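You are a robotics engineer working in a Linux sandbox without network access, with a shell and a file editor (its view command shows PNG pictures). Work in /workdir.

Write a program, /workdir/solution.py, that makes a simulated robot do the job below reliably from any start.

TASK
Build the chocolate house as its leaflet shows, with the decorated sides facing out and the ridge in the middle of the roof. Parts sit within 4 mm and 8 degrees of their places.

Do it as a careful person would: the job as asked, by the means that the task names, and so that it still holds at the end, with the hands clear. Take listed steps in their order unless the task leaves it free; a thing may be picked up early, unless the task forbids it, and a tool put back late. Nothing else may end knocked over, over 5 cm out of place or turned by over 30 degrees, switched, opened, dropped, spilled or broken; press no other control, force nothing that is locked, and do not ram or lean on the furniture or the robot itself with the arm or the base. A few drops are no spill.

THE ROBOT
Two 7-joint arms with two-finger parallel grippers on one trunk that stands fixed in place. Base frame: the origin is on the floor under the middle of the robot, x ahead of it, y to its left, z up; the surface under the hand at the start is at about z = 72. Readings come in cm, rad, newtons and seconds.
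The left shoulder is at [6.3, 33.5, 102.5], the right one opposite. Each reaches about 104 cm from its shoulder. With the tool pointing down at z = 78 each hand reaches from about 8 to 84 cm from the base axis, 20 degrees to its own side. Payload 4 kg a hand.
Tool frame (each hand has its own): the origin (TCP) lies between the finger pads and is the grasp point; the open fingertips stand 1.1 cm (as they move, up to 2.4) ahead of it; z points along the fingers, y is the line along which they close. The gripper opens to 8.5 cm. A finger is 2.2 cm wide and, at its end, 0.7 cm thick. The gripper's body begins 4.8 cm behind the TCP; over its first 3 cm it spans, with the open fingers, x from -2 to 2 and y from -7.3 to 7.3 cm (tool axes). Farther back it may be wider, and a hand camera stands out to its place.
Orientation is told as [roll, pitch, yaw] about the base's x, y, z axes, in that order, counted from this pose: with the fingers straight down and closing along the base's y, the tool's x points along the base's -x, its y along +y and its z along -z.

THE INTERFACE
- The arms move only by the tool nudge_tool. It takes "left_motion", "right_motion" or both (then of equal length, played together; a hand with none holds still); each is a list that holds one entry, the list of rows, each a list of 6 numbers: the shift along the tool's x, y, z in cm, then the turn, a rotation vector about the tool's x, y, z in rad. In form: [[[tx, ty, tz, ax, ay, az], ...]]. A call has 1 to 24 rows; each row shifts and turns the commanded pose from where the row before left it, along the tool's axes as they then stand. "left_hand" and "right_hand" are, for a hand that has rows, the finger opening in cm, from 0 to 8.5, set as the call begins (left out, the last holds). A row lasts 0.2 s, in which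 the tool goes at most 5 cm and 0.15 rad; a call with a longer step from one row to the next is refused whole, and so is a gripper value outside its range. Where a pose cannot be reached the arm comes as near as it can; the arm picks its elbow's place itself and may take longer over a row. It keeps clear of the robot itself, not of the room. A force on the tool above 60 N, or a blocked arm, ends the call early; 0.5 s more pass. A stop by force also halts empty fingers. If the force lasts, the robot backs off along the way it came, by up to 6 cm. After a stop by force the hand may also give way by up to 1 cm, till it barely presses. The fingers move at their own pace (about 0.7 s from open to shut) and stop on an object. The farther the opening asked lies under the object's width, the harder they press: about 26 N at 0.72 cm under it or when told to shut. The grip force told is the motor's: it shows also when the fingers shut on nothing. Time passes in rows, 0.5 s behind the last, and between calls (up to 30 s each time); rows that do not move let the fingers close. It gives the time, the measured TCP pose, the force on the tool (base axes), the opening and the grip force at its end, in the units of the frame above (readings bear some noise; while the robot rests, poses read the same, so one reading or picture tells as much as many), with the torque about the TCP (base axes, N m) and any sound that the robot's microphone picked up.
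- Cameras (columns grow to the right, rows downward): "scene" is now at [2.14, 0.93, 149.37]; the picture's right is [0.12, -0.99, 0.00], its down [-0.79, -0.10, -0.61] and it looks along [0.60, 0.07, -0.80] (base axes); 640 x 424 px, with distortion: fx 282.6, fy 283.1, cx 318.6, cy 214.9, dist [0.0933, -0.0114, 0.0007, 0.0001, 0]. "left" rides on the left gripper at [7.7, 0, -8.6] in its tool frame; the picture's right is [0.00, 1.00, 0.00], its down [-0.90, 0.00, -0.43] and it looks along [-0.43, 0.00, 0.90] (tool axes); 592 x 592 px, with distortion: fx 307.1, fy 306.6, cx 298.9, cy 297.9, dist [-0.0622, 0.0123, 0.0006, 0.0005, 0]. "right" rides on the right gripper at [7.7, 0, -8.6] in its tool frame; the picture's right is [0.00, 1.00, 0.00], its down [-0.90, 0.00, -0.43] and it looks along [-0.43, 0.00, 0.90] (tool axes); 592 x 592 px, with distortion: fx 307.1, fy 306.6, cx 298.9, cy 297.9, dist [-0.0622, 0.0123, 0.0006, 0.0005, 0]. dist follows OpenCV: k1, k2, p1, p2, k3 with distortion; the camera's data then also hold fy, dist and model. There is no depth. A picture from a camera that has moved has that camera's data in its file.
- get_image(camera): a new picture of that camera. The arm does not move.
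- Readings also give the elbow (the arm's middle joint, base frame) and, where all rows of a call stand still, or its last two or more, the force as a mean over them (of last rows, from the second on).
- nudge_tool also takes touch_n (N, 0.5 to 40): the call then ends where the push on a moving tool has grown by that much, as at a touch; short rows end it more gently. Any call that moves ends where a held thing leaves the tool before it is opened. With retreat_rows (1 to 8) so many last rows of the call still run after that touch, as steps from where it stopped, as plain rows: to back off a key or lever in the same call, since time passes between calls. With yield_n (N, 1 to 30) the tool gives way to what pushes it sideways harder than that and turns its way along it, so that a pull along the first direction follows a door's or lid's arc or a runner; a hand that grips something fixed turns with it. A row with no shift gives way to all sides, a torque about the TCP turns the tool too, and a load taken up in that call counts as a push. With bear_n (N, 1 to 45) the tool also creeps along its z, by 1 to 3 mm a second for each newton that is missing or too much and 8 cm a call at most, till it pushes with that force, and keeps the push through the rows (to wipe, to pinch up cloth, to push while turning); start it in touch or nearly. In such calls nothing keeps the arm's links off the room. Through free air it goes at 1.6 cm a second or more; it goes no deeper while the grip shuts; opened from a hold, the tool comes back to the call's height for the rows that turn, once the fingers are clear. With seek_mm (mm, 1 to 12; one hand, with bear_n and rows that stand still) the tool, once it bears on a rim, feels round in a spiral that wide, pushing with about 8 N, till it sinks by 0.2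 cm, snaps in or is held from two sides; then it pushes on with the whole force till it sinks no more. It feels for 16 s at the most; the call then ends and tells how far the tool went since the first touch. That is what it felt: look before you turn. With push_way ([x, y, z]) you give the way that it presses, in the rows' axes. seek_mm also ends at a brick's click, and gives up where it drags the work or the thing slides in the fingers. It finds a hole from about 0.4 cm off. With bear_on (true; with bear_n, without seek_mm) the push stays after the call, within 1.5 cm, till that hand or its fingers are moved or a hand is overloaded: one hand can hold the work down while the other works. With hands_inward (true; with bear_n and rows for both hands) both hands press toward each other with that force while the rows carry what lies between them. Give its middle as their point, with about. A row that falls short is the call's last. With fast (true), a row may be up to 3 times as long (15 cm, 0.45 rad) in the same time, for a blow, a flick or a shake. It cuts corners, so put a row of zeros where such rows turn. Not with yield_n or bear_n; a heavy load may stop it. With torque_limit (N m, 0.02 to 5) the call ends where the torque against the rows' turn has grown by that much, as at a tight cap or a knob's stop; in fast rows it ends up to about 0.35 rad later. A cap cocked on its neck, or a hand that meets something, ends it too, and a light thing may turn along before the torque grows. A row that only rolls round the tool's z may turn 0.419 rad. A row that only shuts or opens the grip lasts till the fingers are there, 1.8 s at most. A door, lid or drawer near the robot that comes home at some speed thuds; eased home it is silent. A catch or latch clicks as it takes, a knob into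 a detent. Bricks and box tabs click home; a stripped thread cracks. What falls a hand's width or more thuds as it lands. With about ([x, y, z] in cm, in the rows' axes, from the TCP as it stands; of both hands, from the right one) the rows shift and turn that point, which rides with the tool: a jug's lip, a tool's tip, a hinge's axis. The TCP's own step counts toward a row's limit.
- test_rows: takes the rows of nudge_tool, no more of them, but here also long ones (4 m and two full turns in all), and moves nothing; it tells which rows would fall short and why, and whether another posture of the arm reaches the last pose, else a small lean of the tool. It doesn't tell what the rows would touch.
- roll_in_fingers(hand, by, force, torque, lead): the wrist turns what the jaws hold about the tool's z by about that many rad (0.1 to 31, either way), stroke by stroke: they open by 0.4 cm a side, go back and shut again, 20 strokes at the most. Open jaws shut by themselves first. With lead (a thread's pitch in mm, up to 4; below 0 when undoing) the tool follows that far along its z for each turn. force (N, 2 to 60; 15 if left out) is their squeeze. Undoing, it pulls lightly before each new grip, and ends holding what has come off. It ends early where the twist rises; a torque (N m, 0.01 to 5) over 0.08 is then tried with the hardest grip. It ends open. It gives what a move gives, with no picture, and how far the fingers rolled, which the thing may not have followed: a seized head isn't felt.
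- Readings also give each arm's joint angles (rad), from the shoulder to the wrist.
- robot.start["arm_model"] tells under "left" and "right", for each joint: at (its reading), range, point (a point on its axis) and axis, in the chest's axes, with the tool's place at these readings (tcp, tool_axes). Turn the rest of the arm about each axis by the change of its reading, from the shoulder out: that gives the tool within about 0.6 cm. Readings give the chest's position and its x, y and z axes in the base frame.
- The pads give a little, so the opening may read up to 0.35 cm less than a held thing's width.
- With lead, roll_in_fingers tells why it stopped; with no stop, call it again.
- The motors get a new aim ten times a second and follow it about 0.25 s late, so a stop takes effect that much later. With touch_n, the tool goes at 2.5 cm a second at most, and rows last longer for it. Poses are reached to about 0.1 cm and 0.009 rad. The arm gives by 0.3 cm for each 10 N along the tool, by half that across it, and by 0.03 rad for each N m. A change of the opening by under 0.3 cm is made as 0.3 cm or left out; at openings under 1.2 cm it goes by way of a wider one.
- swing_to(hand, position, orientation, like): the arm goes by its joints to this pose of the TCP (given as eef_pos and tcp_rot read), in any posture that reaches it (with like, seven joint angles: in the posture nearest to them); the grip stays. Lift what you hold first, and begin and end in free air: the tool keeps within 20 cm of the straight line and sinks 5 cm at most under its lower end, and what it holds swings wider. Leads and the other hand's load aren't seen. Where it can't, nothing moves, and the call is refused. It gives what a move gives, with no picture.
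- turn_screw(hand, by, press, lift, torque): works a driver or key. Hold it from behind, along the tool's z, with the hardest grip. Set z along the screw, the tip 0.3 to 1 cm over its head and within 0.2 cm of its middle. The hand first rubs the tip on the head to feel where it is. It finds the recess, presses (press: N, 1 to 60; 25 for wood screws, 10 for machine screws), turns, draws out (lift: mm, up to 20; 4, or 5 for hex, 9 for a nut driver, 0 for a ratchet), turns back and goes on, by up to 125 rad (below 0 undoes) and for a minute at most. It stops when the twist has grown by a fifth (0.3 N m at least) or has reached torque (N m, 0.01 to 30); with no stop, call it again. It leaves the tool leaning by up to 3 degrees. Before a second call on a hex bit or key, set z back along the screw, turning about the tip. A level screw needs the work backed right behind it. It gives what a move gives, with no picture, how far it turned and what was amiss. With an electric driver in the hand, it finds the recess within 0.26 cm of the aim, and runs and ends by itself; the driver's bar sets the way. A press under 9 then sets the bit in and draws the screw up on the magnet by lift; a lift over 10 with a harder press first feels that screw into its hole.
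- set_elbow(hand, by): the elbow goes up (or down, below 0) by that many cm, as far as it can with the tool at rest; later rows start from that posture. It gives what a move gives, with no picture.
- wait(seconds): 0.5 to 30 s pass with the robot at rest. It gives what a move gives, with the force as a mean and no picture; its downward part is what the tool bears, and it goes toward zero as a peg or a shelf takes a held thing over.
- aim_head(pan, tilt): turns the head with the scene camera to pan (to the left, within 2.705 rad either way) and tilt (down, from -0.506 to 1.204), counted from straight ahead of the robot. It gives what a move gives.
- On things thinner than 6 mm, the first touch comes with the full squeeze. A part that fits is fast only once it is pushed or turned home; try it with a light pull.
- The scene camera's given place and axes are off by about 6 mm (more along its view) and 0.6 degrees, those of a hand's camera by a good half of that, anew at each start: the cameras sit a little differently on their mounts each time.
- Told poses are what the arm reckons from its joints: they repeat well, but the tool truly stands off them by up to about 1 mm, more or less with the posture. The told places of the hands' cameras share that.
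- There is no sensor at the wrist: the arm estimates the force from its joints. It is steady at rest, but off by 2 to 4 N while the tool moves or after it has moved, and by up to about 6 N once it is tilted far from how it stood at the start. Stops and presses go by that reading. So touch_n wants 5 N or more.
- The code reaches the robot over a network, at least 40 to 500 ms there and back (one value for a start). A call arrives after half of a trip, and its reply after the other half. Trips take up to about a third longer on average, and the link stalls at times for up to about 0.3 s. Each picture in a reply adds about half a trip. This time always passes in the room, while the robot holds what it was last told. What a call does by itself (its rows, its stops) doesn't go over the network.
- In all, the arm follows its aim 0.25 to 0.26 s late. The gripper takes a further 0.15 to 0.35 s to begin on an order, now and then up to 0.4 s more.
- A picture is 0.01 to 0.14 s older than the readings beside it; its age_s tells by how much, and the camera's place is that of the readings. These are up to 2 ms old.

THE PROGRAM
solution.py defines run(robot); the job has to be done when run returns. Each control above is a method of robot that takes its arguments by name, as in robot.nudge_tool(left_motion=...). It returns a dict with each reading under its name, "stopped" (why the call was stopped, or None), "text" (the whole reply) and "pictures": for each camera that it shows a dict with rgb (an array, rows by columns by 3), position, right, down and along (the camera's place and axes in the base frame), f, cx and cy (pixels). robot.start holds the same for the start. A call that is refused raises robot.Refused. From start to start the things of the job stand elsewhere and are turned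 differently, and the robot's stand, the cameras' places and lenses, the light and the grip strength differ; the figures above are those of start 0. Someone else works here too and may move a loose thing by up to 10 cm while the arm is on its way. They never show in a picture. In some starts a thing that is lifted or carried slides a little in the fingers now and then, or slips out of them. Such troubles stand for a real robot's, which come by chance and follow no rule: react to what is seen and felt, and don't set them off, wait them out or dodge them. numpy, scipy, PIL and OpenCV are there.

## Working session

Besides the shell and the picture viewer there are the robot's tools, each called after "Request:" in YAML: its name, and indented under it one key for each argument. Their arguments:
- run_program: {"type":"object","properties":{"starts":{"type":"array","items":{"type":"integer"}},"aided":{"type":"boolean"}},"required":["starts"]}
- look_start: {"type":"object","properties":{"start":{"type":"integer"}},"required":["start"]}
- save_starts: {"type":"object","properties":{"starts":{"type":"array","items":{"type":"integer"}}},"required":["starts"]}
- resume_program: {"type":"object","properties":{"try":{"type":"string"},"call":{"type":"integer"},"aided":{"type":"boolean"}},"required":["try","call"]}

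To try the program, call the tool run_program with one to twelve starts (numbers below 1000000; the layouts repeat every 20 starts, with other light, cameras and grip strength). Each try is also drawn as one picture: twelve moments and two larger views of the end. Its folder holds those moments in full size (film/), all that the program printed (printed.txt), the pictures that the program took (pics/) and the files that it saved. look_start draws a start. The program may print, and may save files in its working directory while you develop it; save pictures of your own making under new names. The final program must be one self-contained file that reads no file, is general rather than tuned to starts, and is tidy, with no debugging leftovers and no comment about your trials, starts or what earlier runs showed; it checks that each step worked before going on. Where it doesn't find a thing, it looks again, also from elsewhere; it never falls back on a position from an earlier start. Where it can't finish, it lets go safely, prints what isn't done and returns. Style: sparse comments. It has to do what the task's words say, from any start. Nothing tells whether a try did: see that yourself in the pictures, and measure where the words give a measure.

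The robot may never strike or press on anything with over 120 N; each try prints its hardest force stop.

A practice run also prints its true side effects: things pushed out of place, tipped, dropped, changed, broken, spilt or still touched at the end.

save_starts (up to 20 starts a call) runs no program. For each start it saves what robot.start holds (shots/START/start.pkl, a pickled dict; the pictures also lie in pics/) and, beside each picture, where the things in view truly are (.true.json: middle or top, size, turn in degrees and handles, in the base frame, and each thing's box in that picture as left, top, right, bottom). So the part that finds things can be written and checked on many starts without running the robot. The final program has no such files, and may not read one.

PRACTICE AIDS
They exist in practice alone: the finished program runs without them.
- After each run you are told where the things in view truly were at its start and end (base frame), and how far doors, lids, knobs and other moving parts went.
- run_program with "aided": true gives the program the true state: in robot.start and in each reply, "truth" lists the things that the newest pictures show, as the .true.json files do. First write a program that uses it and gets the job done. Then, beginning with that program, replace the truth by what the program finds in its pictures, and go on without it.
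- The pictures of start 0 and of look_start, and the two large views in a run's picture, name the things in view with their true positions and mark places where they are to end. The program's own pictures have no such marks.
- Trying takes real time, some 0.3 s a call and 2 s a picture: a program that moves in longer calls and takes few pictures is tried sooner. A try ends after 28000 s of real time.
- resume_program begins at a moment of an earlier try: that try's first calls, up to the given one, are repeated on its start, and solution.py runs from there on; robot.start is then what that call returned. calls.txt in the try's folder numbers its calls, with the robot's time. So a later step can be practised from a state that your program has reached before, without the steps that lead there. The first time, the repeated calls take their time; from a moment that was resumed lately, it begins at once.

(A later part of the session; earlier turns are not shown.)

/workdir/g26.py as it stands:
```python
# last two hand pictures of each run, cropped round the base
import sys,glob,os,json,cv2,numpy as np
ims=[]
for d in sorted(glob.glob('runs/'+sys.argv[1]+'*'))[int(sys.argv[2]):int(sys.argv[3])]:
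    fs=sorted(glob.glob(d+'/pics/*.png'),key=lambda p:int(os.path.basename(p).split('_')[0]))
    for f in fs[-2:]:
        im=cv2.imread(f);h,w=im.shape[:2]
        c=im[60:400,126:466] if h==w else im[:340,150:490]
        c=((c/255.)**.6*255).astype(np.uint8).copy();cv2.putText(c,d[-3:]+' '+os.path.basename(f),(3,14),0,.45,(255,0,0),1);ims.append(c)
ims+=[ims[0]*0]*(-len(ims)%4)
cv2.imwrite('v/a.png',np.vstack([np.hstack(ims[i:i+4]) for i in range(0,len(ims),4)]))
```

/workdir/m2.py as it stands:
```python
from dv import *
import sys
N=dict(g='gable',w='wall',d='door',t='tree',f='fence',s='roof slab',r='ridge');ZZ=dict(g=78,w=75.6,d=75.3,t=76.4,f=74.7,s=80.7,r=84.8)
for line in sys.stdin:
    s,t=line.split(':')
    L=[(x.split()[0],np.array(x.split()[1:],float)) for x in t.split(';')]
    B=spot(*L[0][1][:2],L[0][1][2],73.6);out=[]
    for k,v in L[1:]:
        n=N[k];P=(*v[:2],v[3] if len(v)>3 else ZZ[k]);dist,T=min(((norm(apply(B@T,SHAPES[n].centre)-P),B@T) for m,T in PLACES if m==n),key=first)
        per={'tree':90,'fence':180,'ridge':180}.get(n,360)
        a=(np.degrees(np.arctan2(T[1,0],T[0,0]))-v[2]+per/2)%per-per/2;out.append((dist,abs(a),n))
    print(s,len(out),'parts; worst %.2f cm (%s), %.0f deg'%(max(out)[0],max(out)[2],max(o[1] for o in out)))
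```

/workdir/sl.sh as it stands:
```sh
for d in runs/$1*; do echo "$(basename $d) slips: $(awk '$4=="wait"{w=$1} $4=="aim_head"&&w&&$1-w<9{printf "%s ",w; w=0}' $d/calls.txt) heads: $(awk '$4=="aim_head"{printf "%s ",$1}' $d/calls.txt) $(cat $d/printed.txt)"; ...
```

Request:
run_program:
  starts: [1800,1821,1842,1863,1884,1905,1926,1947,1968,1989]

```text
start 1800: the program ran to its end; ended at 1080 s after 444 calls; force stops 0; side effects: none; picture: runs/049_start1800/film.png
truly, at the start (base frame, cm): chocolate house base middle [65.6, 6.3, 72.8], turned -97.0 degrees; chocolate gable middle [73.9, -19.4, 78.0], turned -97.0 degrees; chocolate gable middle [66.9, -18.6, 78.0], turned -97.0 degrees; chocolate wall middle [60.0, -17.8, 75.6], turned -97.0 degrees; chocolate wall middle [53.0, -17.0, 75.6], turned -97.0 degrees; chocolate door middle [61.0, 29.2, 75.3], turned -67.0 degrees; chocolate tree middle [54.6, 26.0, 76.4], turned -67.0 degrees; chocolate tree middle [48.2, 31.6, 76.4], turned -67.0 degrees; chocolate fence middle [57.9, 36.5, 74.7], turned -67.0 degrees; chocolate fence middle [53.1, 34.5, 74.7], turned -67.0 degrees; chocolate roof slab middle [70.7, 38.5, 76.2], turned -67.0 degrees; chocolate roof slab middle [64.8, 36.0, 76.2], turned -67.0 degrees; chocolate ridge middle [47.8, 6.3, 74.2], turned 14.0 degrees; roof holder middle [60.4, 34.1, 72.8], turned -67.0 degrees; wall holder middle [63.4, -18.2, 72.8], turned -97.0 degrees; wide stock bag middle [57.0, 66.0, 76.0], turned 86.0 degrees
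truly, at the end (base frame, cm): chocolate house base middle [65.6, 6.3, 72.8], turned -98.0 degrees; chocolate gable middle [63.0, 6.6, 78.0], turned -98.0 degrees; chocolate gable middle [72.3, 5.4, 78.0], turned 82.0 degrees; chocolate wall middle [67.1, 1.8, 75.6], turned -7.0 degrees; chocolate door middle [61.8, 6.8, 75.3], turned -98.0 degrees; chocolate tree middle [64.2, 14.7, 76.4], turned 82.0 degrees; chocolate tree middle [62.0, -1.5, 76.4], turned 173.0 degrees; chocolate fence middle [59.5, 12.3, 74.7], turned -98.0 degrees; chocolate fence middle [58.1, 2.0, 74.7], turned 83.0 degrees; chocolate roof slab middle [68.0, 8.5, 80.7], turned 173.0 degrees; chocolate roof slab middle [67.4, 3.4, 80.7], turned -7.0 degrees; chocolate ridge middle [67.8, 6.0, 84.8], turned 83.0 degrees; wide stock bag middle [57.0, 66.0, 76.0], turned 86.0 degrees; roof holder middle [60.4, 34.1, 72.8], turned -67.0 degrees

start 1821: the program ran to its end; ended at 829 s after 371 calls; force stops 0; side effects: none; picture: runs/049_start1821/film.png
truly, at the start (base frame, cm): chocolate house base middle [49.7, 3.3, 72.8], turned -96.0 degrees; chocolate gable middle [59.3, -20.2, 78.0], turned -90.0 degrees; chocolate gable middle [52.3, -20.2, 78.0], turned -90.0 degrees; chocolate wall middle [45.3, -20.1, 75.6], turned -90.0 degrees; chocolate wall middle [38.3, -20.1, 75.6], turned -90.0 degrees; chocolate door middle [42.1, 24.8, 75.3], turned -104.0 degrees; chocolate tree middle [35.1, 26.2, 76.4], turned -104.0 degrees; chocolate tree middle [33.5, 34.6, 76.4], turned -104.0 degrees; chocolate fence middle [44.1, 32.5, 74.7], turned -104.0 degrees; chocolate fence middle [39.1, 33.8, 74.7], turned -104.0 degrees; chocolate roof slab middle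 [55.6, 26.3, 76.2], turned -104.0 degrees; chocolate roof slab middle [49.3, 27.9, 76.2], turned -104.0 degrees; chocolate ridge middle [32.5, 4.2, 74.2], turned 4.0 degrees; wall holder middle [48.8, -20.2, 72.8], turned -90.0 degrees; roof holder middle [44.7, 29.1, 72.8], turned -104.0 degrees; chocolate house leaflet middle [77.9, 23.7, 85.3], turned -99.0 degrees
truly, at the end (base frame, cm): chocolate house base middle [49.7, 3.2, 72.8], turned -96.0 degrees; chocolate gable middle [56.4, 2.6, 78.0], turned 85.0 degrees; chocolate gable middle [47.0, 3.4, 78.0], turned -96.0 degrees; chocolate wall middle [51.3, -1.1, 75.6], turned -5.0 degrees; chocolate door middle [45.9, 3.6, 75.3], turned -95.0 degrees; chocolate tree middle [46.3, -4.7, 76.4], turned 174.0 degrees; chocolate tree middle [48.0, 11.6, 76.4], turned -6.0 degrees; chocolate fence middle [42.3, -1.3, 74.7], turned 84.0 degrees; chocolate fence middle [43.4, 9.0, 74.7], turned 85.0 degrees; chocolate roof slab middle [51.9, 5.6, 80.7], turned 175.0 degrees; chocolate roof slab middle [51.5, 0.4, 80.7], turned -5.0 degrees; chocolate ridge middle [51.8, 3.0, 84.8], turned 85.0 degrees; wide stock bag middle [42.0, 61.0, 76.0], turned 86.0 degrees; roof holder middle [44.6, 29.1, 72.8], turned -105.0 degrees; green tea sachet middle [40.5, 76.9, 72.3], turned 111.0 degrees; wall holder middle [48.8, -20.2, 72.8], turned -90.0 degrees

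start 1842: the program ran to its end; ended at 916 s after 387 calls; force stops 0; side effects: none; picture: runs/049_start1842/film.png
truly, at the start (base frame, cm): chocolate house base middle [49.0, 3.7, 72.8], turned 108.0 degrees; chocolate gable middle [58.7, -22.2, 78.0], turned -92.0 degrees; chocolate gable middle [51.7, -22.0, 78.0], turned -92.0 degrees; chocolate wall middle [44.7, -21.8, 75.6], turned -92.0 degrees; chocolate wall middle [37.7, -21.6, 75.6], turned -92.0 degrees; chocolate door middle [43.6, 24.1, 75.3], turned -92.0 degrees; chocolate tree middle [36.5, 24.0, 76.4], turned -92.0 degrees; chocolate tree middle [33.0, 31.8, 76.4], turned -92.0 degrees; chocolate fence middle [43.9, 32.1, 74.7], turned -92.0 degrees; chocolate fence middle [38.7, 32.3, 74.7], turned -92.0 degrees; chocolate roof slab middle [56.4, 28.6, 76.2], turned -92.0 degrees; chocolate roof slab middle [49.9, 28.8, 76.2], turned -92.0 degrees; chocolate ridge middle [30.8, -14.6, 74.2], turned 176.0 degrees; wall holder middle [48.2, -21.9, 72.8], turned -92.0 degrees; roof holder middle [45.2, 28.9, 72.8], turned -92.0 degrees; chocolate house leaflet middle [74.3, 30.3, 85.3], turned -92.0 degrees
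truly, at the end (base frame, cm): chocolate house base middle [49.0, 3.7, 72.8], turned 108.0 degrees; chocolate gable middle [51.6, 4.5, 78.0], turned 108.0 degrees; chocolate gable middle [42.6, 1.6, 78.0], turned -72.0 degrees; chocolate wall middle [48.4, -0.9, 75.6], turned 18.0 degrees; chocolate tree middle [54.0, -3.3, 76.4], turned -162.0 degrees; chocolate tree middle [48.9, 12.3, 76.4], turned 18.0 degrees; chocolate fence middle [53.9, 10.8, 74.7], turned 108.0 degrees; chocolate fence middle [57.2, 0.9, 74.7], turned -72.0 degrees; chocolate roof slab middle [46.3, 5.5, 80.7], turned -162.0 degrees; chocolate roof slab middle [48.0, 0.6, 80.7], turned 18.0 degrees; chocolate ridge middle [47.2, 3.1, 84.8], turned 108.0 degrees; wide stock bag middle [42.0, 61.0, 76.0], turned 86.0 degrees; roof holder middle [45.1, 28.9, 72.8], turned -92.0 degrees; wall holder middle [48.2, -21.9, 72.8], turned -92.0 degrees; green tea sachet middle [40.5, 76.9, 72.3], turned 111.0 degrees

start 1863: the program ran to its end; ended at 964 s after 406 calls; force stops 0; side effects: none; picture: runs/049_start1863/film.png
truly, at the start (base frame, cm): chocolate house base middle [48.9, -4.9, 72.8], turned -90.0 degrees; chocolate gable middle [62.0, -36.4, 78.0], turned -102.0 degrees; chocolate gable middle [55.1, -35.0, 78.0], turned -102.0 degrees; chocolate wall middle [48.3, -33.5, 75.6], turned -102.0 degrees; chocolate wall middle [41.4, -32.1, 75.6], turned -102.0 degrees; chocolate door middle [41.8, 12.9, 75.3], turned -99.0 degrees; chocolate tree middle [34.7, 13.6, 76.4], turned -99.0 degrees; chocolate tree middle [32.2, 21.7, 76.4], turned -99.0 degrees; chocolate fence middle [43.0, 20.8, 74.7], turned -99.0 degrees; chocolate fence middle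 [37.8, 21.6, 74.7], turned -99.0 degrees; chocolate roof slab middle [55.0, 15.8, 76.2], turned -99.0 degrees; chocolate roof slab middle [48.6, 16.7, 76.2], turned -99.0 degrees; chocolate ridge middle [32.8, -7.6, 74.2], turned -151.0 degrees; roof holder middle [43.9, 17.4, 72.8], turned -99.0 degrees; wall holder middle [51.7, -34.3, 72.8], turned -102.0 degrees; chocolate house leaflet middle [72.3, 19.1, 85.3], turned -87.0 degrees
truly, at the end (base frame, cm): chocolate house base middle [48.9, -4.9, 72.8], turned -90.0 degrees; chocolate gable middle [46.2, -4.9, 78.0], turned -90.0 degrees; chocolate gable middle [55.6, -4.9, 78.0], turned 90.0 degrees; chocolate wall middle [50.9, -9.1, 75.6], turned 0.0 degrees; chocolate wall middle [50.9, -0.7, 75.6], turned -180.0 degrees; chocolate door middle [45.0, -4.9, 75.3], turned -90.0 degrees; chocolate tree middle [46.3, -13.1, 76.4], turned -180.0 degrees; chocolate tree middle [46.2, 3.3, 76.4], turned 0.0 degrees; chocolate fence middle [42.0, -10.1, 74.7], turned 90.0 degrees; chocolate fence middle [41.9, 0.3, 74.7], turned 90.0 degrees; chocolate roof slab middle [51.0, -2.3, 80.7], turned -180.0 degrees; chocolate roof slab middle [50.9, -7.5, 80.7], turned 0.0 degrees; chocolate ridge middle [50.8, -4.9, 84.8], turned 90.0 degrees; wide stock bag middle [42.0, 51.0, 76.0], turned 86.0 degrees; wall holder middle [51.7, -34.3, 72.8], turned -102.0 degrees; green tea sachet middle [40.6, 66.9, 72.3], turned 111.0 degrees

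start 1884: the program ran to its end; ended at 847 s after 384 calls; force stops 0; side effects: none; picture: runs/049_start1884/film.png
truly, at the start (base frame, cm): chocolate house base middle [61.6, 3.1, 72.8], turned 4.0 degrees; chocolate gable middle [77.3, -16.7, 78.0], turned -90.0 degrees; chocolate gable middle [70.3, -16.7, 78.0], turned -90.0 degrees; chocolate wall middle [63.3, -16.6, 75.6], turned -90.0 degrees; chocolate wall middle [56.3, -16.6, 75.6], turned -90.0 degrees; chocolate door middle [51.8, 19.7, 75.3], turned -92.0 degrees; chocolate tree middle [44.7, 19.5, 76.4], turned -92.0 degrees; chocolate tree middle [41.3, 27.3, 76.4], turned -92.0 degrees; chocolate fence middle [52.1, 27.7, 74.7], turned -92.0 degrees; chocolate fence middle [46.9, 27.9, 74.7], turned -92.0 degrees; chocolate roof slab middle [64.6, 24.2, 76.2], turned -92.0 degrees; chocolate roof slab middle [58.1, 24.4, 76.2], turned -92.0 degrees; chocolate ridge middle [42.5, 8.5, 74.2], turned -36.0 degrees; roof holder middle [53.4, 24.5, 72.8], turned -92.0 degrees; wall holder middle [66.8, -16.7, 72.8], turned -90.0 degrees; chocolate house leaflet middle [86.4, 25.7, 85.3], turned -85.0 degrees
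truly, at the end (base frame, cm): chocolate house base middle [61.6, 3.1, 72.8], turned 4.0 degrees; chocolate gable middle [61.1, 9.8, 78.0], turned -176.0 degrees; chocolate gable middle [61.8, 0.4, 78.0], turned 4.0 degrees; chocolate wall middle [65.7, 5.3, 75.6], turned 94.0 degrees; chocolate wall middle [57.3, 4.8, 75.6], turned -86.0 degrees; chocolate tree middle [69.9, 1.1, 76.4], turned 4.0 degrees; chocolate tree middle [53.6, -0.1, 76.4], turned 94.0 degrees; chocolate fence middle [67.3, -3.5, 74.7], turned 4.0 degrees; chocolate fence middle [56.9, -4.2, 74.7], turned -176.0 degrees; chocolate roof slab middle [58.9, 4.9, 80.7], turned -86.0 degrees; chocolate roof slab middle [64.1, 5.2, 80.7], turned 94.0 degrees; chocolate ridge middle [61.5, 5.0, 84.8], turned -176.0 degrees; wide stock bag middle [52.0, 61.0, 76.0], turned 86.0 degrees; roof holder middle [53.4, 24.5, 72.8], turned -92.0 degrees

start 1905: the program ran to its end; ended at 980 s after 383 calls; force stops 0; side effects: none; picture: runs/049_start1905/film.png
truly, at the start (base frame, cm): chocolate house base middle [58.9, 0.8, 72.8], turned -87.0 degrees; chocolate gable middle [66.2, -20.6, 78.0], turned -83.0 degrees; chocolate gable middle [59.2, -21.4, 78.0], turned -83.0 degrees; chocolate wall middle [52.3, -22.3, 75.6], turned -83.0 degrees; chocolate wall middle [45.3, -23.1, 75.6], turned -83.0 degrees; chocolate door middle [56.3, 23.1, 75.3], turned -70.0 degrees; chocolate tree middle [49.8, 20.3, 76.4], turned -70.0 degrees; chocolate tree middle [43.7, 26.3, 76.4], turned -70.0 degrees; chocolate fence middle [53.6, 30.6, 74.7], turned -70.0 degrees; chocolate fence middle [48.7, 28.9, 74.7], turned -70.0 degrees; chocolate roof slab middle [66.6,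 32.0, 76.2], turned -70.0 degrees; chocolate roof slab middle [60.5, 29.7, 76.2], turned -70.0 degrees; chocolate ridge middle [43.7, 5.5, 74.2], turned 15.0 degrees; roof holder middle [56.0, 28.1, 72.8], turned -70.0 degrees; wall holder middle [55.8, -21.9, 72.8], turned -83.0 degrees; chocolate house leaflet middle [83.8, 25.9, 85.3], turned -88.0 degrees
truly, at the end (base frame, cm): chocolate house base middle [58.9, 0.9, 72.8], turned -87.0 degrees; chocolate gable middle [65.6, 1.2, 78.0], turned 93.0 degrees; chocolate gable middle [56.2, 0.7, 78.0], turned -87.0 degrees; chocolate wall middle [60.6, 5.2, 75.6], turned -177.0 degrees; chocolate door middle [55.1, 0.6, 75.3], turned -87.0 degrees; chocolate tree middle [56.8, -7.4, 76.4], turned -87.0 degrees; chocolate tree middle [55.8, 8.9, 76.4], turned 3.0 degrees; chocolate fence middle [51.7, 5.6, 74.7], turned 94.0 degrees; chocolate fence middle [52.3, -4.7, 74.7], turned 93.0 degrees; chocolate roof slab middle [61.2, -1.6, 80.7], turned 3.0 degrees; chocolate roof slab middle [60.9, 3.5, 80.7], turned -177.0 degrees; chocolate ridge middle [61.0, 1.0, 84.8], turned 93.0 degrees; wide stock bag middle [52.0, 61.0, 76.0], turned 86.0 degrees; roof holder middle [56.0, 28.1, 72.8], turned -70.0 degrees

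start 1926: the program ran to its end; ended at 1153 s after 486 calls; force stops 0; side effects: none; picture: runs/049_start1926/film.png
truly, at the start (base frame, cm): chocolate house base middle [57.4, 2.6, 72.8], turned -100.0 degrees; chocolate gable middle [65.9, -22.3, 78.0], turned -90.0 degrees; chocolate gable middle [58.9, -22.3, 78.0], turned -90.0 degrees; chocolate wall middle [51.9, -22.2, 75.6], turned -90.0 degrees; chocolate wall middle [44.9, -22.2, 75.6], turned -90.0 degrees; chocolate door middle [48.0, 21.3, 75.3], turned -89.0 degrees; chocolate tree middle [40.9, 20.8, 76.4], turned -89.0 degrees; chocolate tree middle [37.1, 28.4, 76.4], turned -89.0 degrees; chocolate fence middle [47.8, 29.3, 74.7], turned -89.0 degrees; chocolate fence middle [42.6, 29.2, 74.7], turned -89.0 degrees; chocolate roof slab middle [60.5, 26.4, 76.2], turned -89.0 degrees; chocolate roof slab middle [54.0, 26.3, 76.2], turned -89.0 degrees; chocolate ridge middle [39.8, -1.2, 74.2], turned 176.0 degrees; roof holder middle [49.3, 26.2, 72.8], turned -89.0 degrees; wall holder middle [55.4, -22.2, 72.8], turned -90.0 degrees; chocolate house leaflet middle [81.0, 26.9, 85.3], turned -93.0 degrees
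truly, at the end (base frame, cm): chocolate house base middle [57.4, 2.6, 72.8], turned -100.0 degrees; chocolate gable middle [64.0, 1.4, 78.0], turned 80.0 degrees; chocolate gable middle [54.7, 3.1, 78.0], turned -101.0 degrees; chocolate wall middle [58.6, -1.9, 75.6], turned -11.0 degrees; chocolate door middle [53.6, 3.3, 75.3], turned -100.0 degrees; chocolate tree middle [53.3, -5.0, 76.4], turned -101.0 degrees; chocolate tree middle [56.3, 11.1, 76.4], turned -10.0 degrees; chocolate fence middle [49.6, -1.2, 74.7], turned 80.0 degrees; chocolate fence middle [51.5, 8.9, 74.7], turned 79.0 degrees; chocolate roof slab middle [59.0, -0.3, 80.7], turned -10.0 degrees; chocolate roof slab middle [59.8, 4.8, 80.7], turned 170.0 degrees; chocolate ridge middle [59.4, 2.2, 84.8], turned -100.0 degrees; wide stock bag middle [47.0, 61.0, 76.0], turned 86.0 degrees; roof holder middle [49.4, 26.2, 72.8], turned -89.0 degrees; green tea sachet middle [45.5, 76.9, 72.3], turned 111.0 degrees; wall holder middle [55.4, -22.2, 72.8], turned -90.0 degrees

start 1947: the program ran to its end; ended at 880 s after 376 calls; force stops 0; side effects: none; picture: runs/049_start1947/film.png
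truly, at the start (base frame, cm): chocolate house base middle [50.7, -5.7, 72.8], turned -93.0 degrees; chocolate gable middle [60.2, -37.5, 78.0], turned -109.0 degrees; chocolate gable middle [53.5, -35.3, 78.0], turned -109.0 degrees; chocolate wall middle [46.9, -33.1, 75.6], turned -109.0 degrees; chocolate wall middle [40.3, -30.8, 75.6], turned -109.0 degrees; chocolate door middle [46.1, 13.2, 75.3], turned -84.0 degrees; chocolate tree middle [39.1, 12.1, 76.4], turned -84.0 degrees; chocolate tree middle [34.6, 19.3, 76.4], turned -84.0 degrees; chocolate fence middle [45.3, 21.1, 74.7], turned -84.0 degrees; chocolate fence middle [40.1, 20.6, 74.7], turned -84.0 degrees; chocolate roof slab middle [58.2, 19.2, 76.2], turned -84.0 degrees; chocolate roof slab middle [51.8, 18.5, 76.2], turned -84.0 degrees; chocolate ridge middle [33.4, -14.0, 74.2], turned -16.0 degrees; roof holder middle [47.0, 18.1, 72.8], turned -84.0 degrees; wall holder middle [50.2, -34.2, 72.8], turned -109.0 degrees; chocolate house leaflet middle [78.5, 16.8, 85.3], turned -96.0 degrees
truly, at the end (base frame, cm): chocolate house base middle [50.7, -5.7, 72.8], turned -93.0 degrees; chocolate gable middle [48.0, -5.6, 78.0], turned -93.0 degrees; chocolate wall middle [52.4, -10.1, 75.6], turned -3.0 degrees; chocolate door middle [46.8, -5.5, 75.3], turned -94.0 degrees; chocolate tree middle [47.6, -13.8, 76.4], turned -93.0 degrees; chocolate tree middle [48.6, 2.6, 76.4], turned -3.0 degrees; chocolate fence middle [44.0, -0.1, 74.7], turned -93.0 degrees; chocolate fence middle [43.5, -10.5, 74.7], turned -93.0 degrees; chocolate roof slab middle [52.6, -8.4, 80.7], turned -3.0 degrees; chocolate roof slab middle [52.9, -3.3, 80.7], turned 177.0 degrees; chocolate ridge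 middle [52.7, -5.9, 84.8], turned 87.0 degrees; wide stock bag middle [42.0, 51.0, 76.0], turned 86.0 degrees; wall holder middle [50.2, -34.2, 72.8], turned -109.0 degrees; green tea sachet middle [40.5, 66.9, 72.3], turned 111.0 degrees; tub lid middle [37.0, 75.5, 77.4], turned 127.0 degrees; food tub middle [37.0, 75.5, 74.6], turned 127.0 degrees

start 1968: the program ran to its end; ended at 1380 s after 498 calls; force stops 0; side effects: none; picture: runs/049_start1968/film.png
truly, at the start (base frame, cm): chocolate house base middle [58.3, -4.3, 72.8], turned -90.0 degrees; chocolate gable middle [68.3, -30.6, 78.0], turned -99.0 degrees; chocolate gable middle [61.4, -29.5, 78.0], turned -99.0 degrees; chocolate wall middle [54.5, -28.5, 75.6], turned -99.0 degrees; chocolate wall middle [47.6, -27.5, 75.6], turned -99.0 degrees; chocolate door middle [52.7, 20.4, 75.3], turned -84.0 degrees; chocolate tree middle [45.7, 19.3, 76.4], turned -84.0 degrees; chocolate tree middle [41.2, 26.6, 76.4], turned -84.0 degrees; chocolate fence middle [51.9, 28.4, 74.7], turned -84.0 degrees; chocolate fence middle [46.7, 27.9, 74.7], turned -84.0 degrees; chocolate roof slab middle [64.8, 26.5, 76.2], turned -84.0 degrees; chocolate roof slab middle [58.3, 25.9, 76.2], turned -84.0 degrees; chocolate ridge middle [40.9, 8.3, 74.2], turned -168.0 degrees; roof holder middle [53.6, 25.4, 72.8], turned -84.0 degrees; chocolate house leaflet middle [84.9, 25.4, 85.3], turned -93.0 degrees; wide stock bag middle [52.0, 56.0, 76.0], turned 86.0 degrees
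truly, at the end (base frame, cm): chocolate house base middle [58.3, -4.2, 72.8], turned -89.0 degrees; chocolate gable middle [55.5, -4.3, 78.0], turned -90.0 degrees; chocolate door middle [54.4, -4.3, 75.3], turned -89.0 degrees; chocolate tree middle [55.8, -12.4, 76.4], turned -180.0 degrees; chocolate tree middle [55.6, 4.0, 76.4], turned 1.0 degrees; chocolate fence middle [51.3, 0.9, 74.7], turned 91.0 degrees; chocolate fence middle [51.4, -9.5, 74.7], turned 91.0 degrees; chocolate roof slab middle [60.2, -6.8, 80.7], turned 0.0 degrees; chocolate roof slab middle [60.2, -1.7, 80.7], turned -180.0 degrees; chocolate ridge middle [60.2, -4.2, 84.8], turned -90.0 degrees; wide stock bag middle [52.0, 56.0, 76.0], turned 86.0 degrees; roof holder middle [53.6, 25.4, 72.8], turned -84.0 degrees; wall holder middle [57.9, -29.0, 72.8], turned -98.0 degrees; green tea sachet middle [50.5, 71.9, 72.3], turned 111.0 degrees; tub lid middle [47.0, 80.5, 77.4], turned 127.0 degrees

start 1989: the program ran to its end; ended at 833 s after 366 calls; force stops 0; side effects: none; picture: runs/049_start1989/film.png
truly, at the start (base frame, cm): chocolate house base middle [46.1, 6.9, 72.8], turned 86.0 degrees; chocolate gable middle [52.3, -14.2, 78.0], turned -62.0 degrees; chocolate gable middle [46.1, -17.5, 78.0], turned -62.0 degrees; chocolate wall middle [39.9, -20.8, 75.6], turned -62.0 degrees; chocolate wall middle [33.7, -24.1, 75.6], turned -62.0 degrees; chocolate door middle [40.6, 27.6, 75.3], turned -85.0 degrees; chocolate tree middle [33.6, 26.5, 76.4], turned -85.0 degrees; chocolate tree middle [29.2, 33.9, 76.4], turned -85.0 degrees; chocolate fence middle [39.9, 35.6, 74.7], turned -85.0 degrees; chocolate fence middle [34.7, 35.1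, 74.7], turned -85.0 degrees; chocolate roof slab middle [52.8, 33.6, 76.2], turned -85.0 degrees; chocolate roof slab middle [46.3, 32.9, 76.2], turned -85.0 degrees; chocolate ridge middle [27.8, 6.4, 74.2], turned -31.0 degrees; wall holder middle [43.0, -19.2, 72.8], turned -62.0 degrees; roof holder middle [41.6, 32.5, 72.8], turned -85.0 degrees; chocolate house leaflet middle [71.8, 30.0, 85.3], turned -83.0 degrees
truly, at the end (base frame, cm): chocolate house base middle [46.1, 6.9, 72.8], turned 86.0 degrees; chocolate gable middle [39.4, 7.4, 78.0], turned -94.0 degrees; chocolate gable middle [48.8, 6.7, 78.0], turned 86.0 degrees; chocolate wall middle [43.8, 2.9, 75.6], turned -4.0 degrees; chocolate door middle [49.9, 6.7, 75.3], turned 86.0 degrees; chocolate tree middle [48.1, -1.5, 76.4], turned 176.0 degrees; chocolate tree middle [49.2, 14.9, 76.4], turned -3.0 degrees; chocolate fence middle [52.6, 1.3, 74.7], turned -94.0 degrees; chocolate fence middle [53.3, 11.6, 74.7], turned -94.0 degrees; chocolate roof slab middle [43.9, 4.5, 80.7], turned -4.0 degrees; chocolate roof slab middle [44.3, 9.6, 80.7], turned 176.0 degrees; chocolate ridge middle [44.2, 7.1, 84.8], turned 86.0 degrees; wide stock bag middle [37.0, 66.0, 76.0], turned 86.0 degrees; roof holder middle [41.6, 32.5, 72.8], turned -85.0 degrees; wall holder middle [43.0, -19.1, 72.8], turned -62.0 degrees
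```

```bash
cd /workdir && bash sl.sh 049; for d in runs/049_*; do echo "== $d"; tail -5 $d/printed.txt; done; OMP_NUM_THREADS=1 python3 g26.py 049 0 10; OMP_NUM_THREADS=1 python3 m2.py <<'E'
1800:b 65.6 6.3 -98;g 63.0 6.6 -98;g 72.3 5.4 82;w 67.1 1.8 -7;d 61.8 6.8 -98;t 64.2 14.7 82;t 62.0 -1.5 173;f 59.5 12.3 -98;f 58.1 2.0 83;s 68.0 8.5 173;s 67.4 3.4 -7;r 67.8 6.0 83
1821:b 49.7 3.2 -96;g 56.4 2.6 85;g 47.0 3.4 -96;w 51.3 -1.1 -5;d 45.9 3.6 -95;t 46.3 -4.7 174;t 48.0 11.6 -6;f 42.3 -1.3 84;f 43.4 9.0 85;s 51.9 5.6 175;s 51.5 0.4 -5;r 51.8 3.0 85
1842:b 49.0 3.7 108;g 51.6 4.5 108;g 42.6 1.6 -72;w 48.4 -0.9 18;t 54.0 -3.3 -162;t 48.9 12.3 18;f 53.9 10.8 108;f 57.2 0.9 -72;s 46.3 5.5 -162;s 48.0 0.6 18;r 47.2 3.1 108
1863:b 48.9 -4.9 -90;g 46.2 -4.9 -90;g 55.6 -4.9 90;w 50.9 -9.1 0;w 50.9 -0.7 -180;d 45.0 -4.9 -90;t 46.3 -13.1 -180;t 46.2 3.3 0;f 42.0 -10.1 90;f 41.9 0.3 90;s 51.0 -2.3 -180;s 50.9 -7.5 0;r 50.8 -4.9 90
1884:b 61.6 3.1 4;g 61.1 9.8 -176;g 61.8 0.4 4;w 65.7 5.3 94;w 57.3 4.8 -86;t 69.9 1.1 4;t 53.6 -0.1 94;f 67.3 -3.5 4;f 56.9 -4.2 -176;s 58.9 4.9 -86;s 64.1 5.2 94;r 61.5 5.0 -176
1905:b 58.9 0.9 -87;g 65.6 1.2 93;g 56.2 0.7 -87;w 60.6 5.2 -177;d 55.1 0.6 -87;t 56.8 -7.4 -87;t 55.8 8.9 3;f 51.7 5.6 94;f 52.3 -4.7 93;s 61.2 -1.6 3;s 60.9 3.5 -177;r 61.0 1.0 93
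1926:b 57.4 2.6 -100;g 64.0 1.4 80;g 54.7 3.1 -101;w 58.6 -1.9 -11;d 53.6 3.3 -100;t 53.3 -5.0 -101;t 56.3 11.1 -10;f 49.6 -1.2 80;f 51.5 8.9 79;s 59.0 -0.3 -10;s 59.8 4.8 170;r 59.4 2.2 -100
1947:b 50.7 -5.7 -93;g 48.0 -5.6 -93;w 52.4 -10.1 -3;d 46.8 -5.5 -94;t 47.6 -13.8 -93;t 48.6 2.6 -3;f 44.0 -0.1 -93;f 43.5 -10.5 -93;s 52.6 -8.4 -3;s 52.9 -3.3 177;r 52.7 -5.9 87
1968:b 58.3 -4.2 -89;g 55.5 -4.3 -90;d 54.4 -4.3 -89;t 55.8 -12.4 -180;t 55.6 4.0 1;f 51.3 0.9 91;f 51.4 -9.5 91;s 60.2 -6.8 0;s 60.2 -1.7 -180;r 60.2 -4.2 -90
1989:b 46.1 6.9 86;g 39.4 7.4 -94;g 48.8 6.7 86;w 43.8 2.9 -4;d 49.9 6.7 86;t 48.1 -1.5 176;t 49.2 14.9 -3;f 52.6 1.3 -94;f 53.3 11.6 -94;s 43.9 4.5 -4;s 44.3 9.6 176;r 44.2 7.1 86
E
```

```text
049_start1800 slips: 47 75  heads: 7 9 11 13 15 34 53 72 78  
049_start1821 slips:  heads: 7 9 11 13 15 34  
049_start1842 slips:  heads: 7 9 11 13 15 34  
049_start1863 slips:  heads: 7 9 11 13 15 33  
049_start1884 slips:  heads: 6 8 10 12 14 32  
049_start1905 slips:  heads: 6 8 10 12 14 32  
049_start1926 slips: 101 183  heads: 7 9 11 13 15 34 108 187 204 334  
049_start1947 slips:  heads: 7 9 11 13 15 35  
049_start1968 slips: 358  heads: 7 9 11 13 15 34 241 251 253 363 379 397 418 420  
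049_start1989 slips:  heads: 7 9 11 13 15 34  
== runs/049_start1800
== runs/049_start1821
== runs/049_start1842
== runs/049_start1863
== runs/049_start1884
== runs/049_start1905
== runs/049_start1926
== runs/049_start1947
== runs/049_start1968
== runs/049_start1989
1800 11 parts; worst 0.23 cm (ridge), 1 deg
1821 11 parts; worst 0.12 cm (wall), 1 deg
1842 10 parts; worst 0.13 cm (roof slab), 0 deg
1863 12 parts; worst 0.12 cm (roof slab), 0 deg
1884 11 parts; worst 0.13 cm (roof slab), 0 deg
1905 11 parts; worst 0.18 cm (roof slab), 1 deg
1926 11 parts; worst 0.16 cm (fence), 1 deg
1947 10 parts; worst 0.13 cm (wall), 1 deg
1968 9 parts; worst 0.17 cm (roof slab), 1 deg
1989 11 parts; worst 0.12 cm (ridge), 1 deg
```

View /workdir/v/a.png

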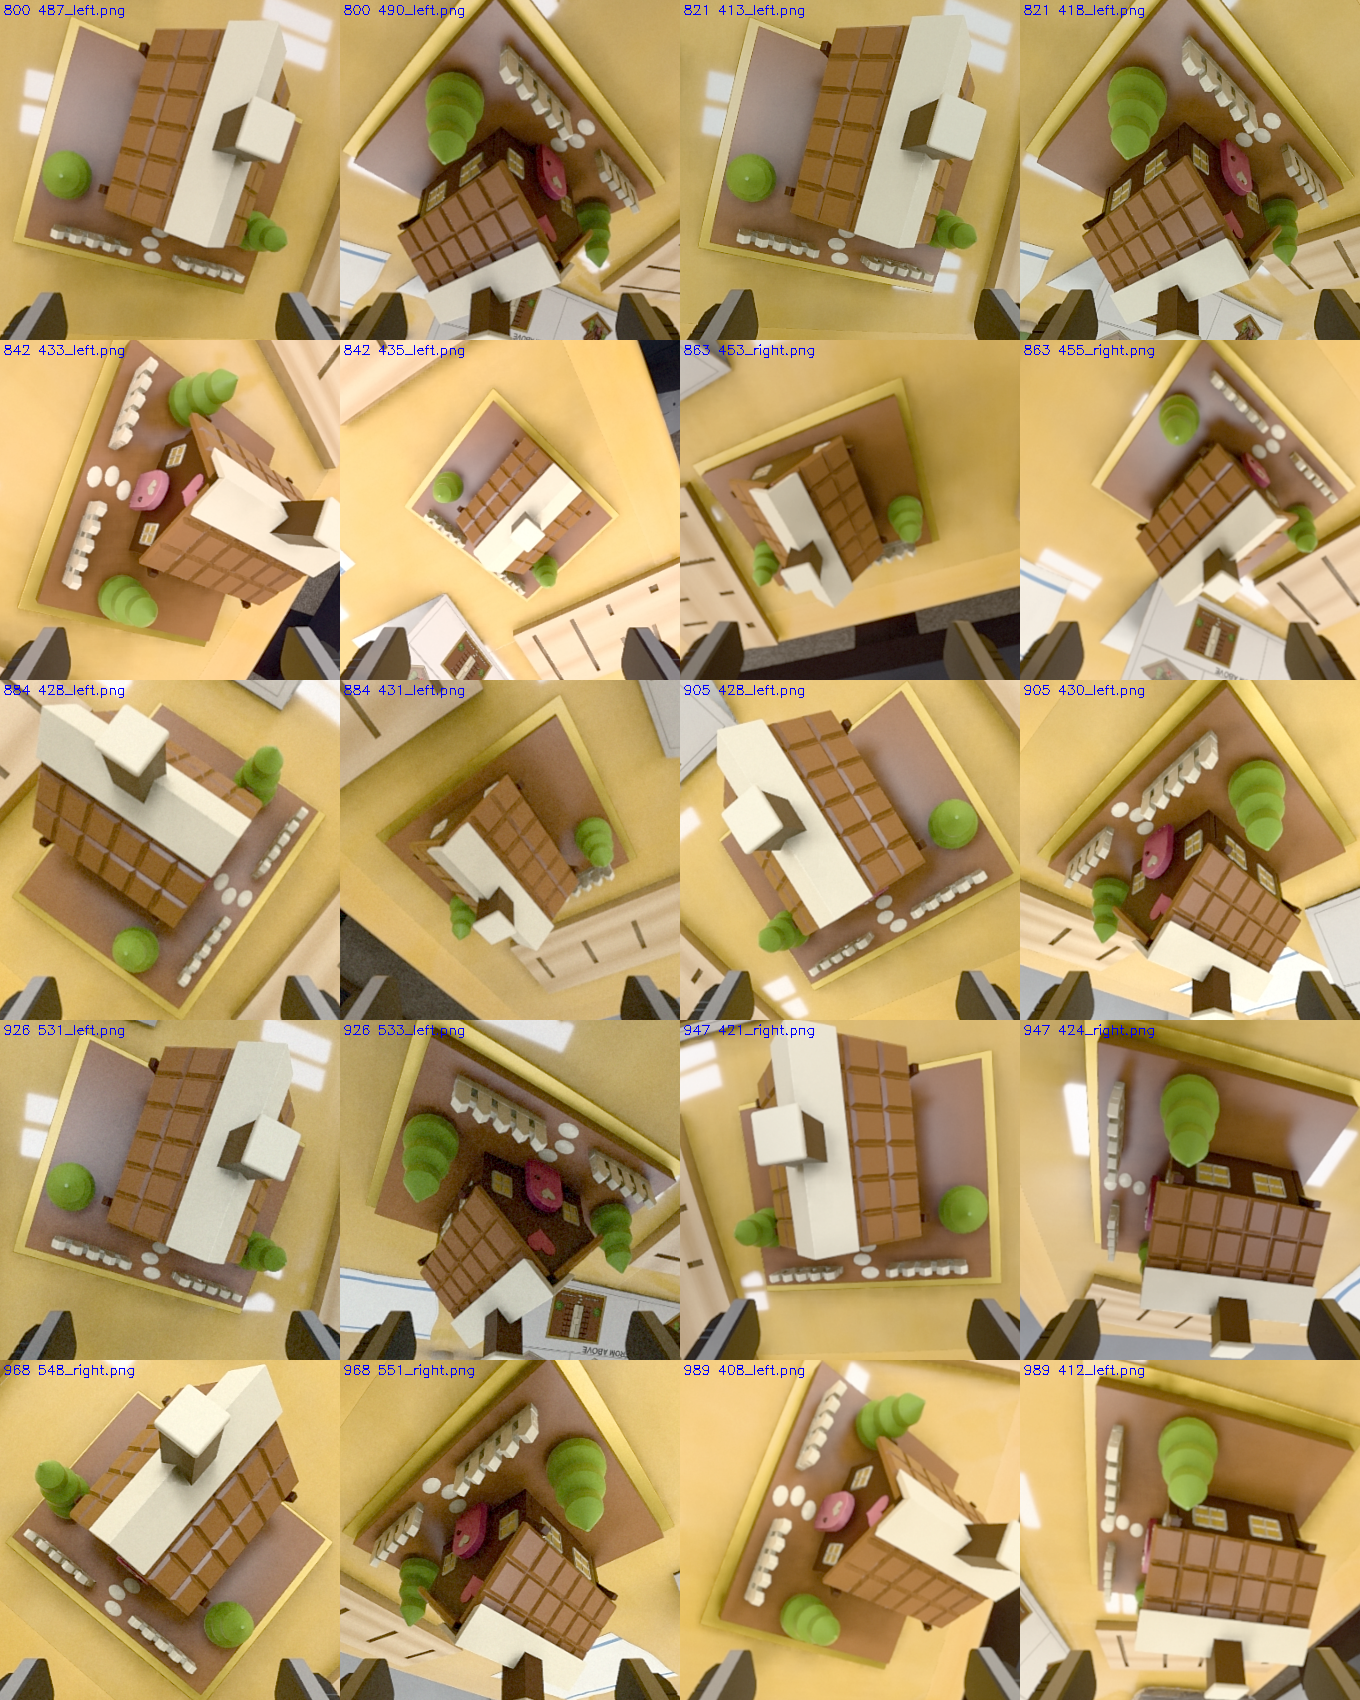

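View /workdir/runs/049_start1968/film.png

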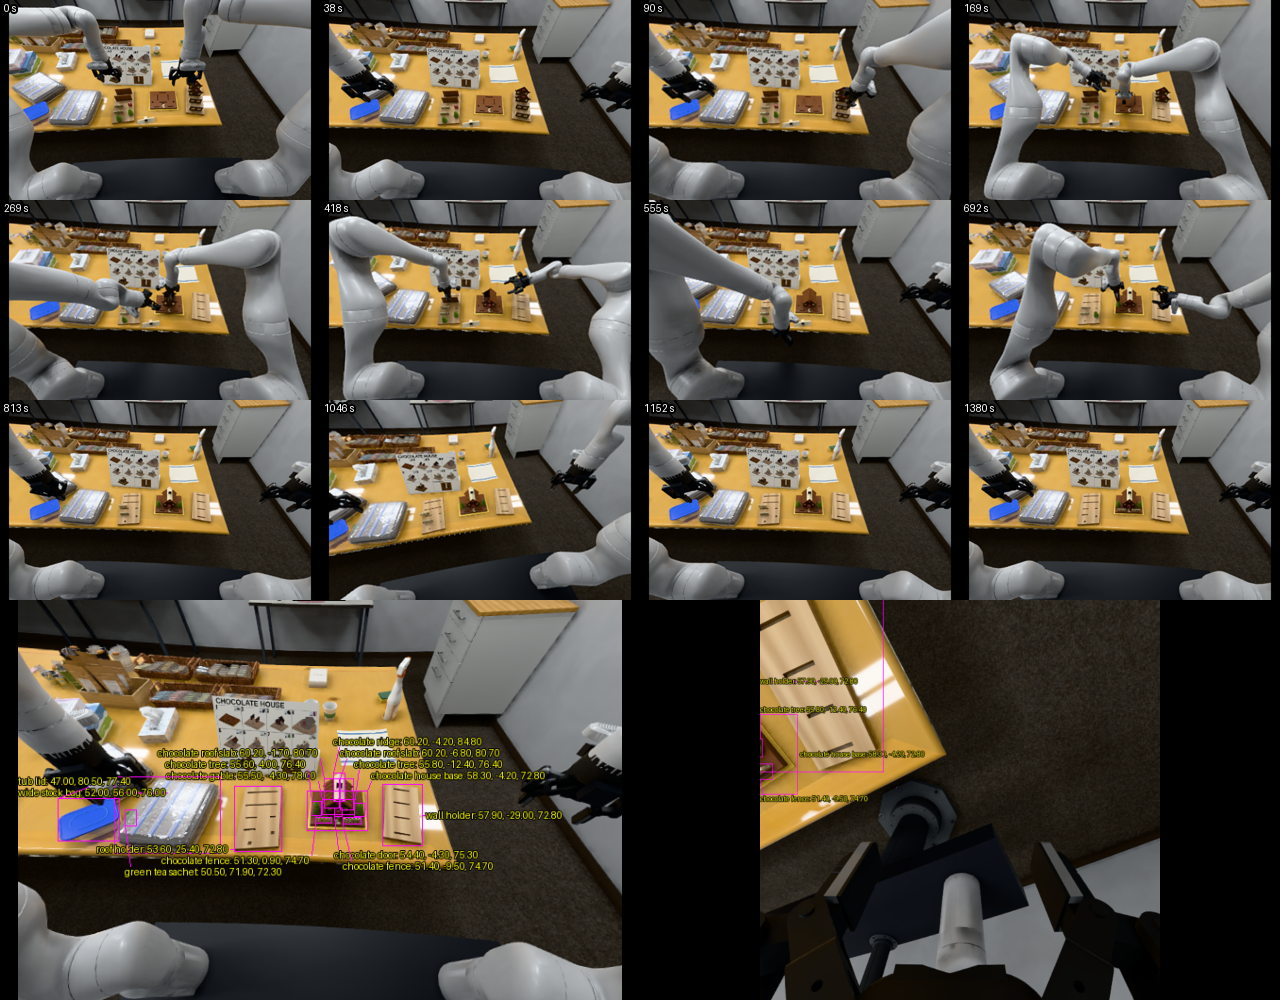

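```bash
cd /workdir && cat sl.sh; cat g28.py; sed -n '228,256p' runs/049_start1968/calls.txt | cut -c1-200; echo; sed -n '322,336p' runs/049_start1926/calls.txt | cut -c1-200; echo; sed -n '140,153p' runs/048_start1715/calls.txt | cut -c1-200
```

```text
for d in runs/$1*; do echo "$(basename $d) slips: $(awk '$4=="wait"{w=$1} $4=="aim_head"&&w&&$1-w<9{printf "%s ",w; w=0}' $d/calls.txt) heads: $(awk '$4=="aim_head"{printf "%s ",$1}' $d/calls.txt) $(cat $d/printed.txt)"; done
# pictures of a run between two calls
import sys,glob,os,cv2,numpy as np
ims=[]
for a in sys.argv[2:]:
    r,lo,hi=a.split(':');d='runs/'+r
    fs=[f for f in sorted(glob.glob(d+'/pics/*.png'),key=lambda p:int(os.path.basename(p).split('_')[0])) if not os.path.basename(f).startswith('000')]
    calls=[int(l.split()[0]) for l in open(d+'/calls.txt') if 'get_image' in l]
    for c,f in zip(calls,fs):
        if int(lo)<=c<=int(hi):
            im=cv2.imread(f);h,w=im.shape[:2];n=int(sys.argv[1])
            im=cv2.resize(im[60:480,86:506] if h==w else im[90:350,190:450],(n,n),interpolation=cv2.INTER_AREA)
            im=((im/255.)**.6*255).astype(np.uint8);cv2.putText(im,'%s c%d'%(r[-2:],c),(3,14),0,.5,(255,0,0),1);ims.append(im)
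ims+=[ims[0]*0]*(-len(ims)%7)
cv2.imwrite('v/a.png',np.vstack([np.hstack(ims[i:i+7]) for i in range(0,len(ims),7)]))
228 450.6 s nudge_tool
229 455.0 s nudge_tool
230 456.5 s get_image
231 457.9 s nudge_tool
232 460.2 s nudge_tool
233 460.3 s get_image
234 461.5 s nudge_tool
235 464.9 s nudge_tool
236 465.9 s nudge_tool
237 471.3 s nudge_tool
238 473.0 s nudge_tool
239 473.9 s nudge_tool
240 475.0 s nudge_tool
241 476.1 s aim_head
242 476.2 s get_image
243 490.8 s nudge_tool
244 490.9 s get_image
245 500.9 s nudge_tool
246 505.4 s nudge_tool
247 506.5 s nudge_tool
248 511.1 s nudge_tool
249 512.1 s nudge_tool
250 517.1 s nudge_tool
251 518.2 s aim_head
252 518.4 s get_image
253 520.2 s aim_head
254 520.4 s get_image
255 534.9 s nudge_tool
256 535.1 s get_image

322 752.0 s nudge_tool
323 754.4 s swing_to
324 760.5 s nudge_tool
325 760.6 s get_image
326 762.5 s nudge_tool
327 764.6 s nudge_tool
328 764.7 s get_image
329 765.8 s nudge_tool
330 770.2 s nudge_tool
331 771.1 s nudge_tool
332 776.5 s nudge_tool
333 780.8 s nudge_tool
334 781.9 s aim_head
335 781.9 s get_image
336 796.0 s nudge_tool

140 322.8 s nudge_tool
141 326.8 s nudge_tool
142 328.3 s nudge_tool
143 333.9 s nudge_tool
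144 334.7 s get_image
145 337.4 s nudge_tool
146 341.8 s nudge_tool
147 342.1 s get_image
148 345.0 s nudge_tool
149 346.6 s nudge_tool
150 346.9 s get_image
151 350.7 s aim_head
152 351.0 s get_image
153 357.1 s nudge_tool
```

```bash
cd /workdir && OMP_NUM_THREADS=1 python3 g28.py 230 049_start1968:180:262 049_start1968:350:430 && cp v/a.png v/b.png && OMP_NUM_THREADS=1 python3 g28.py 230 049_start1926:322:345 049_start1926:180:215 048_start1715:135:165 049_start1800:44:90
```

```text
(no output)
```

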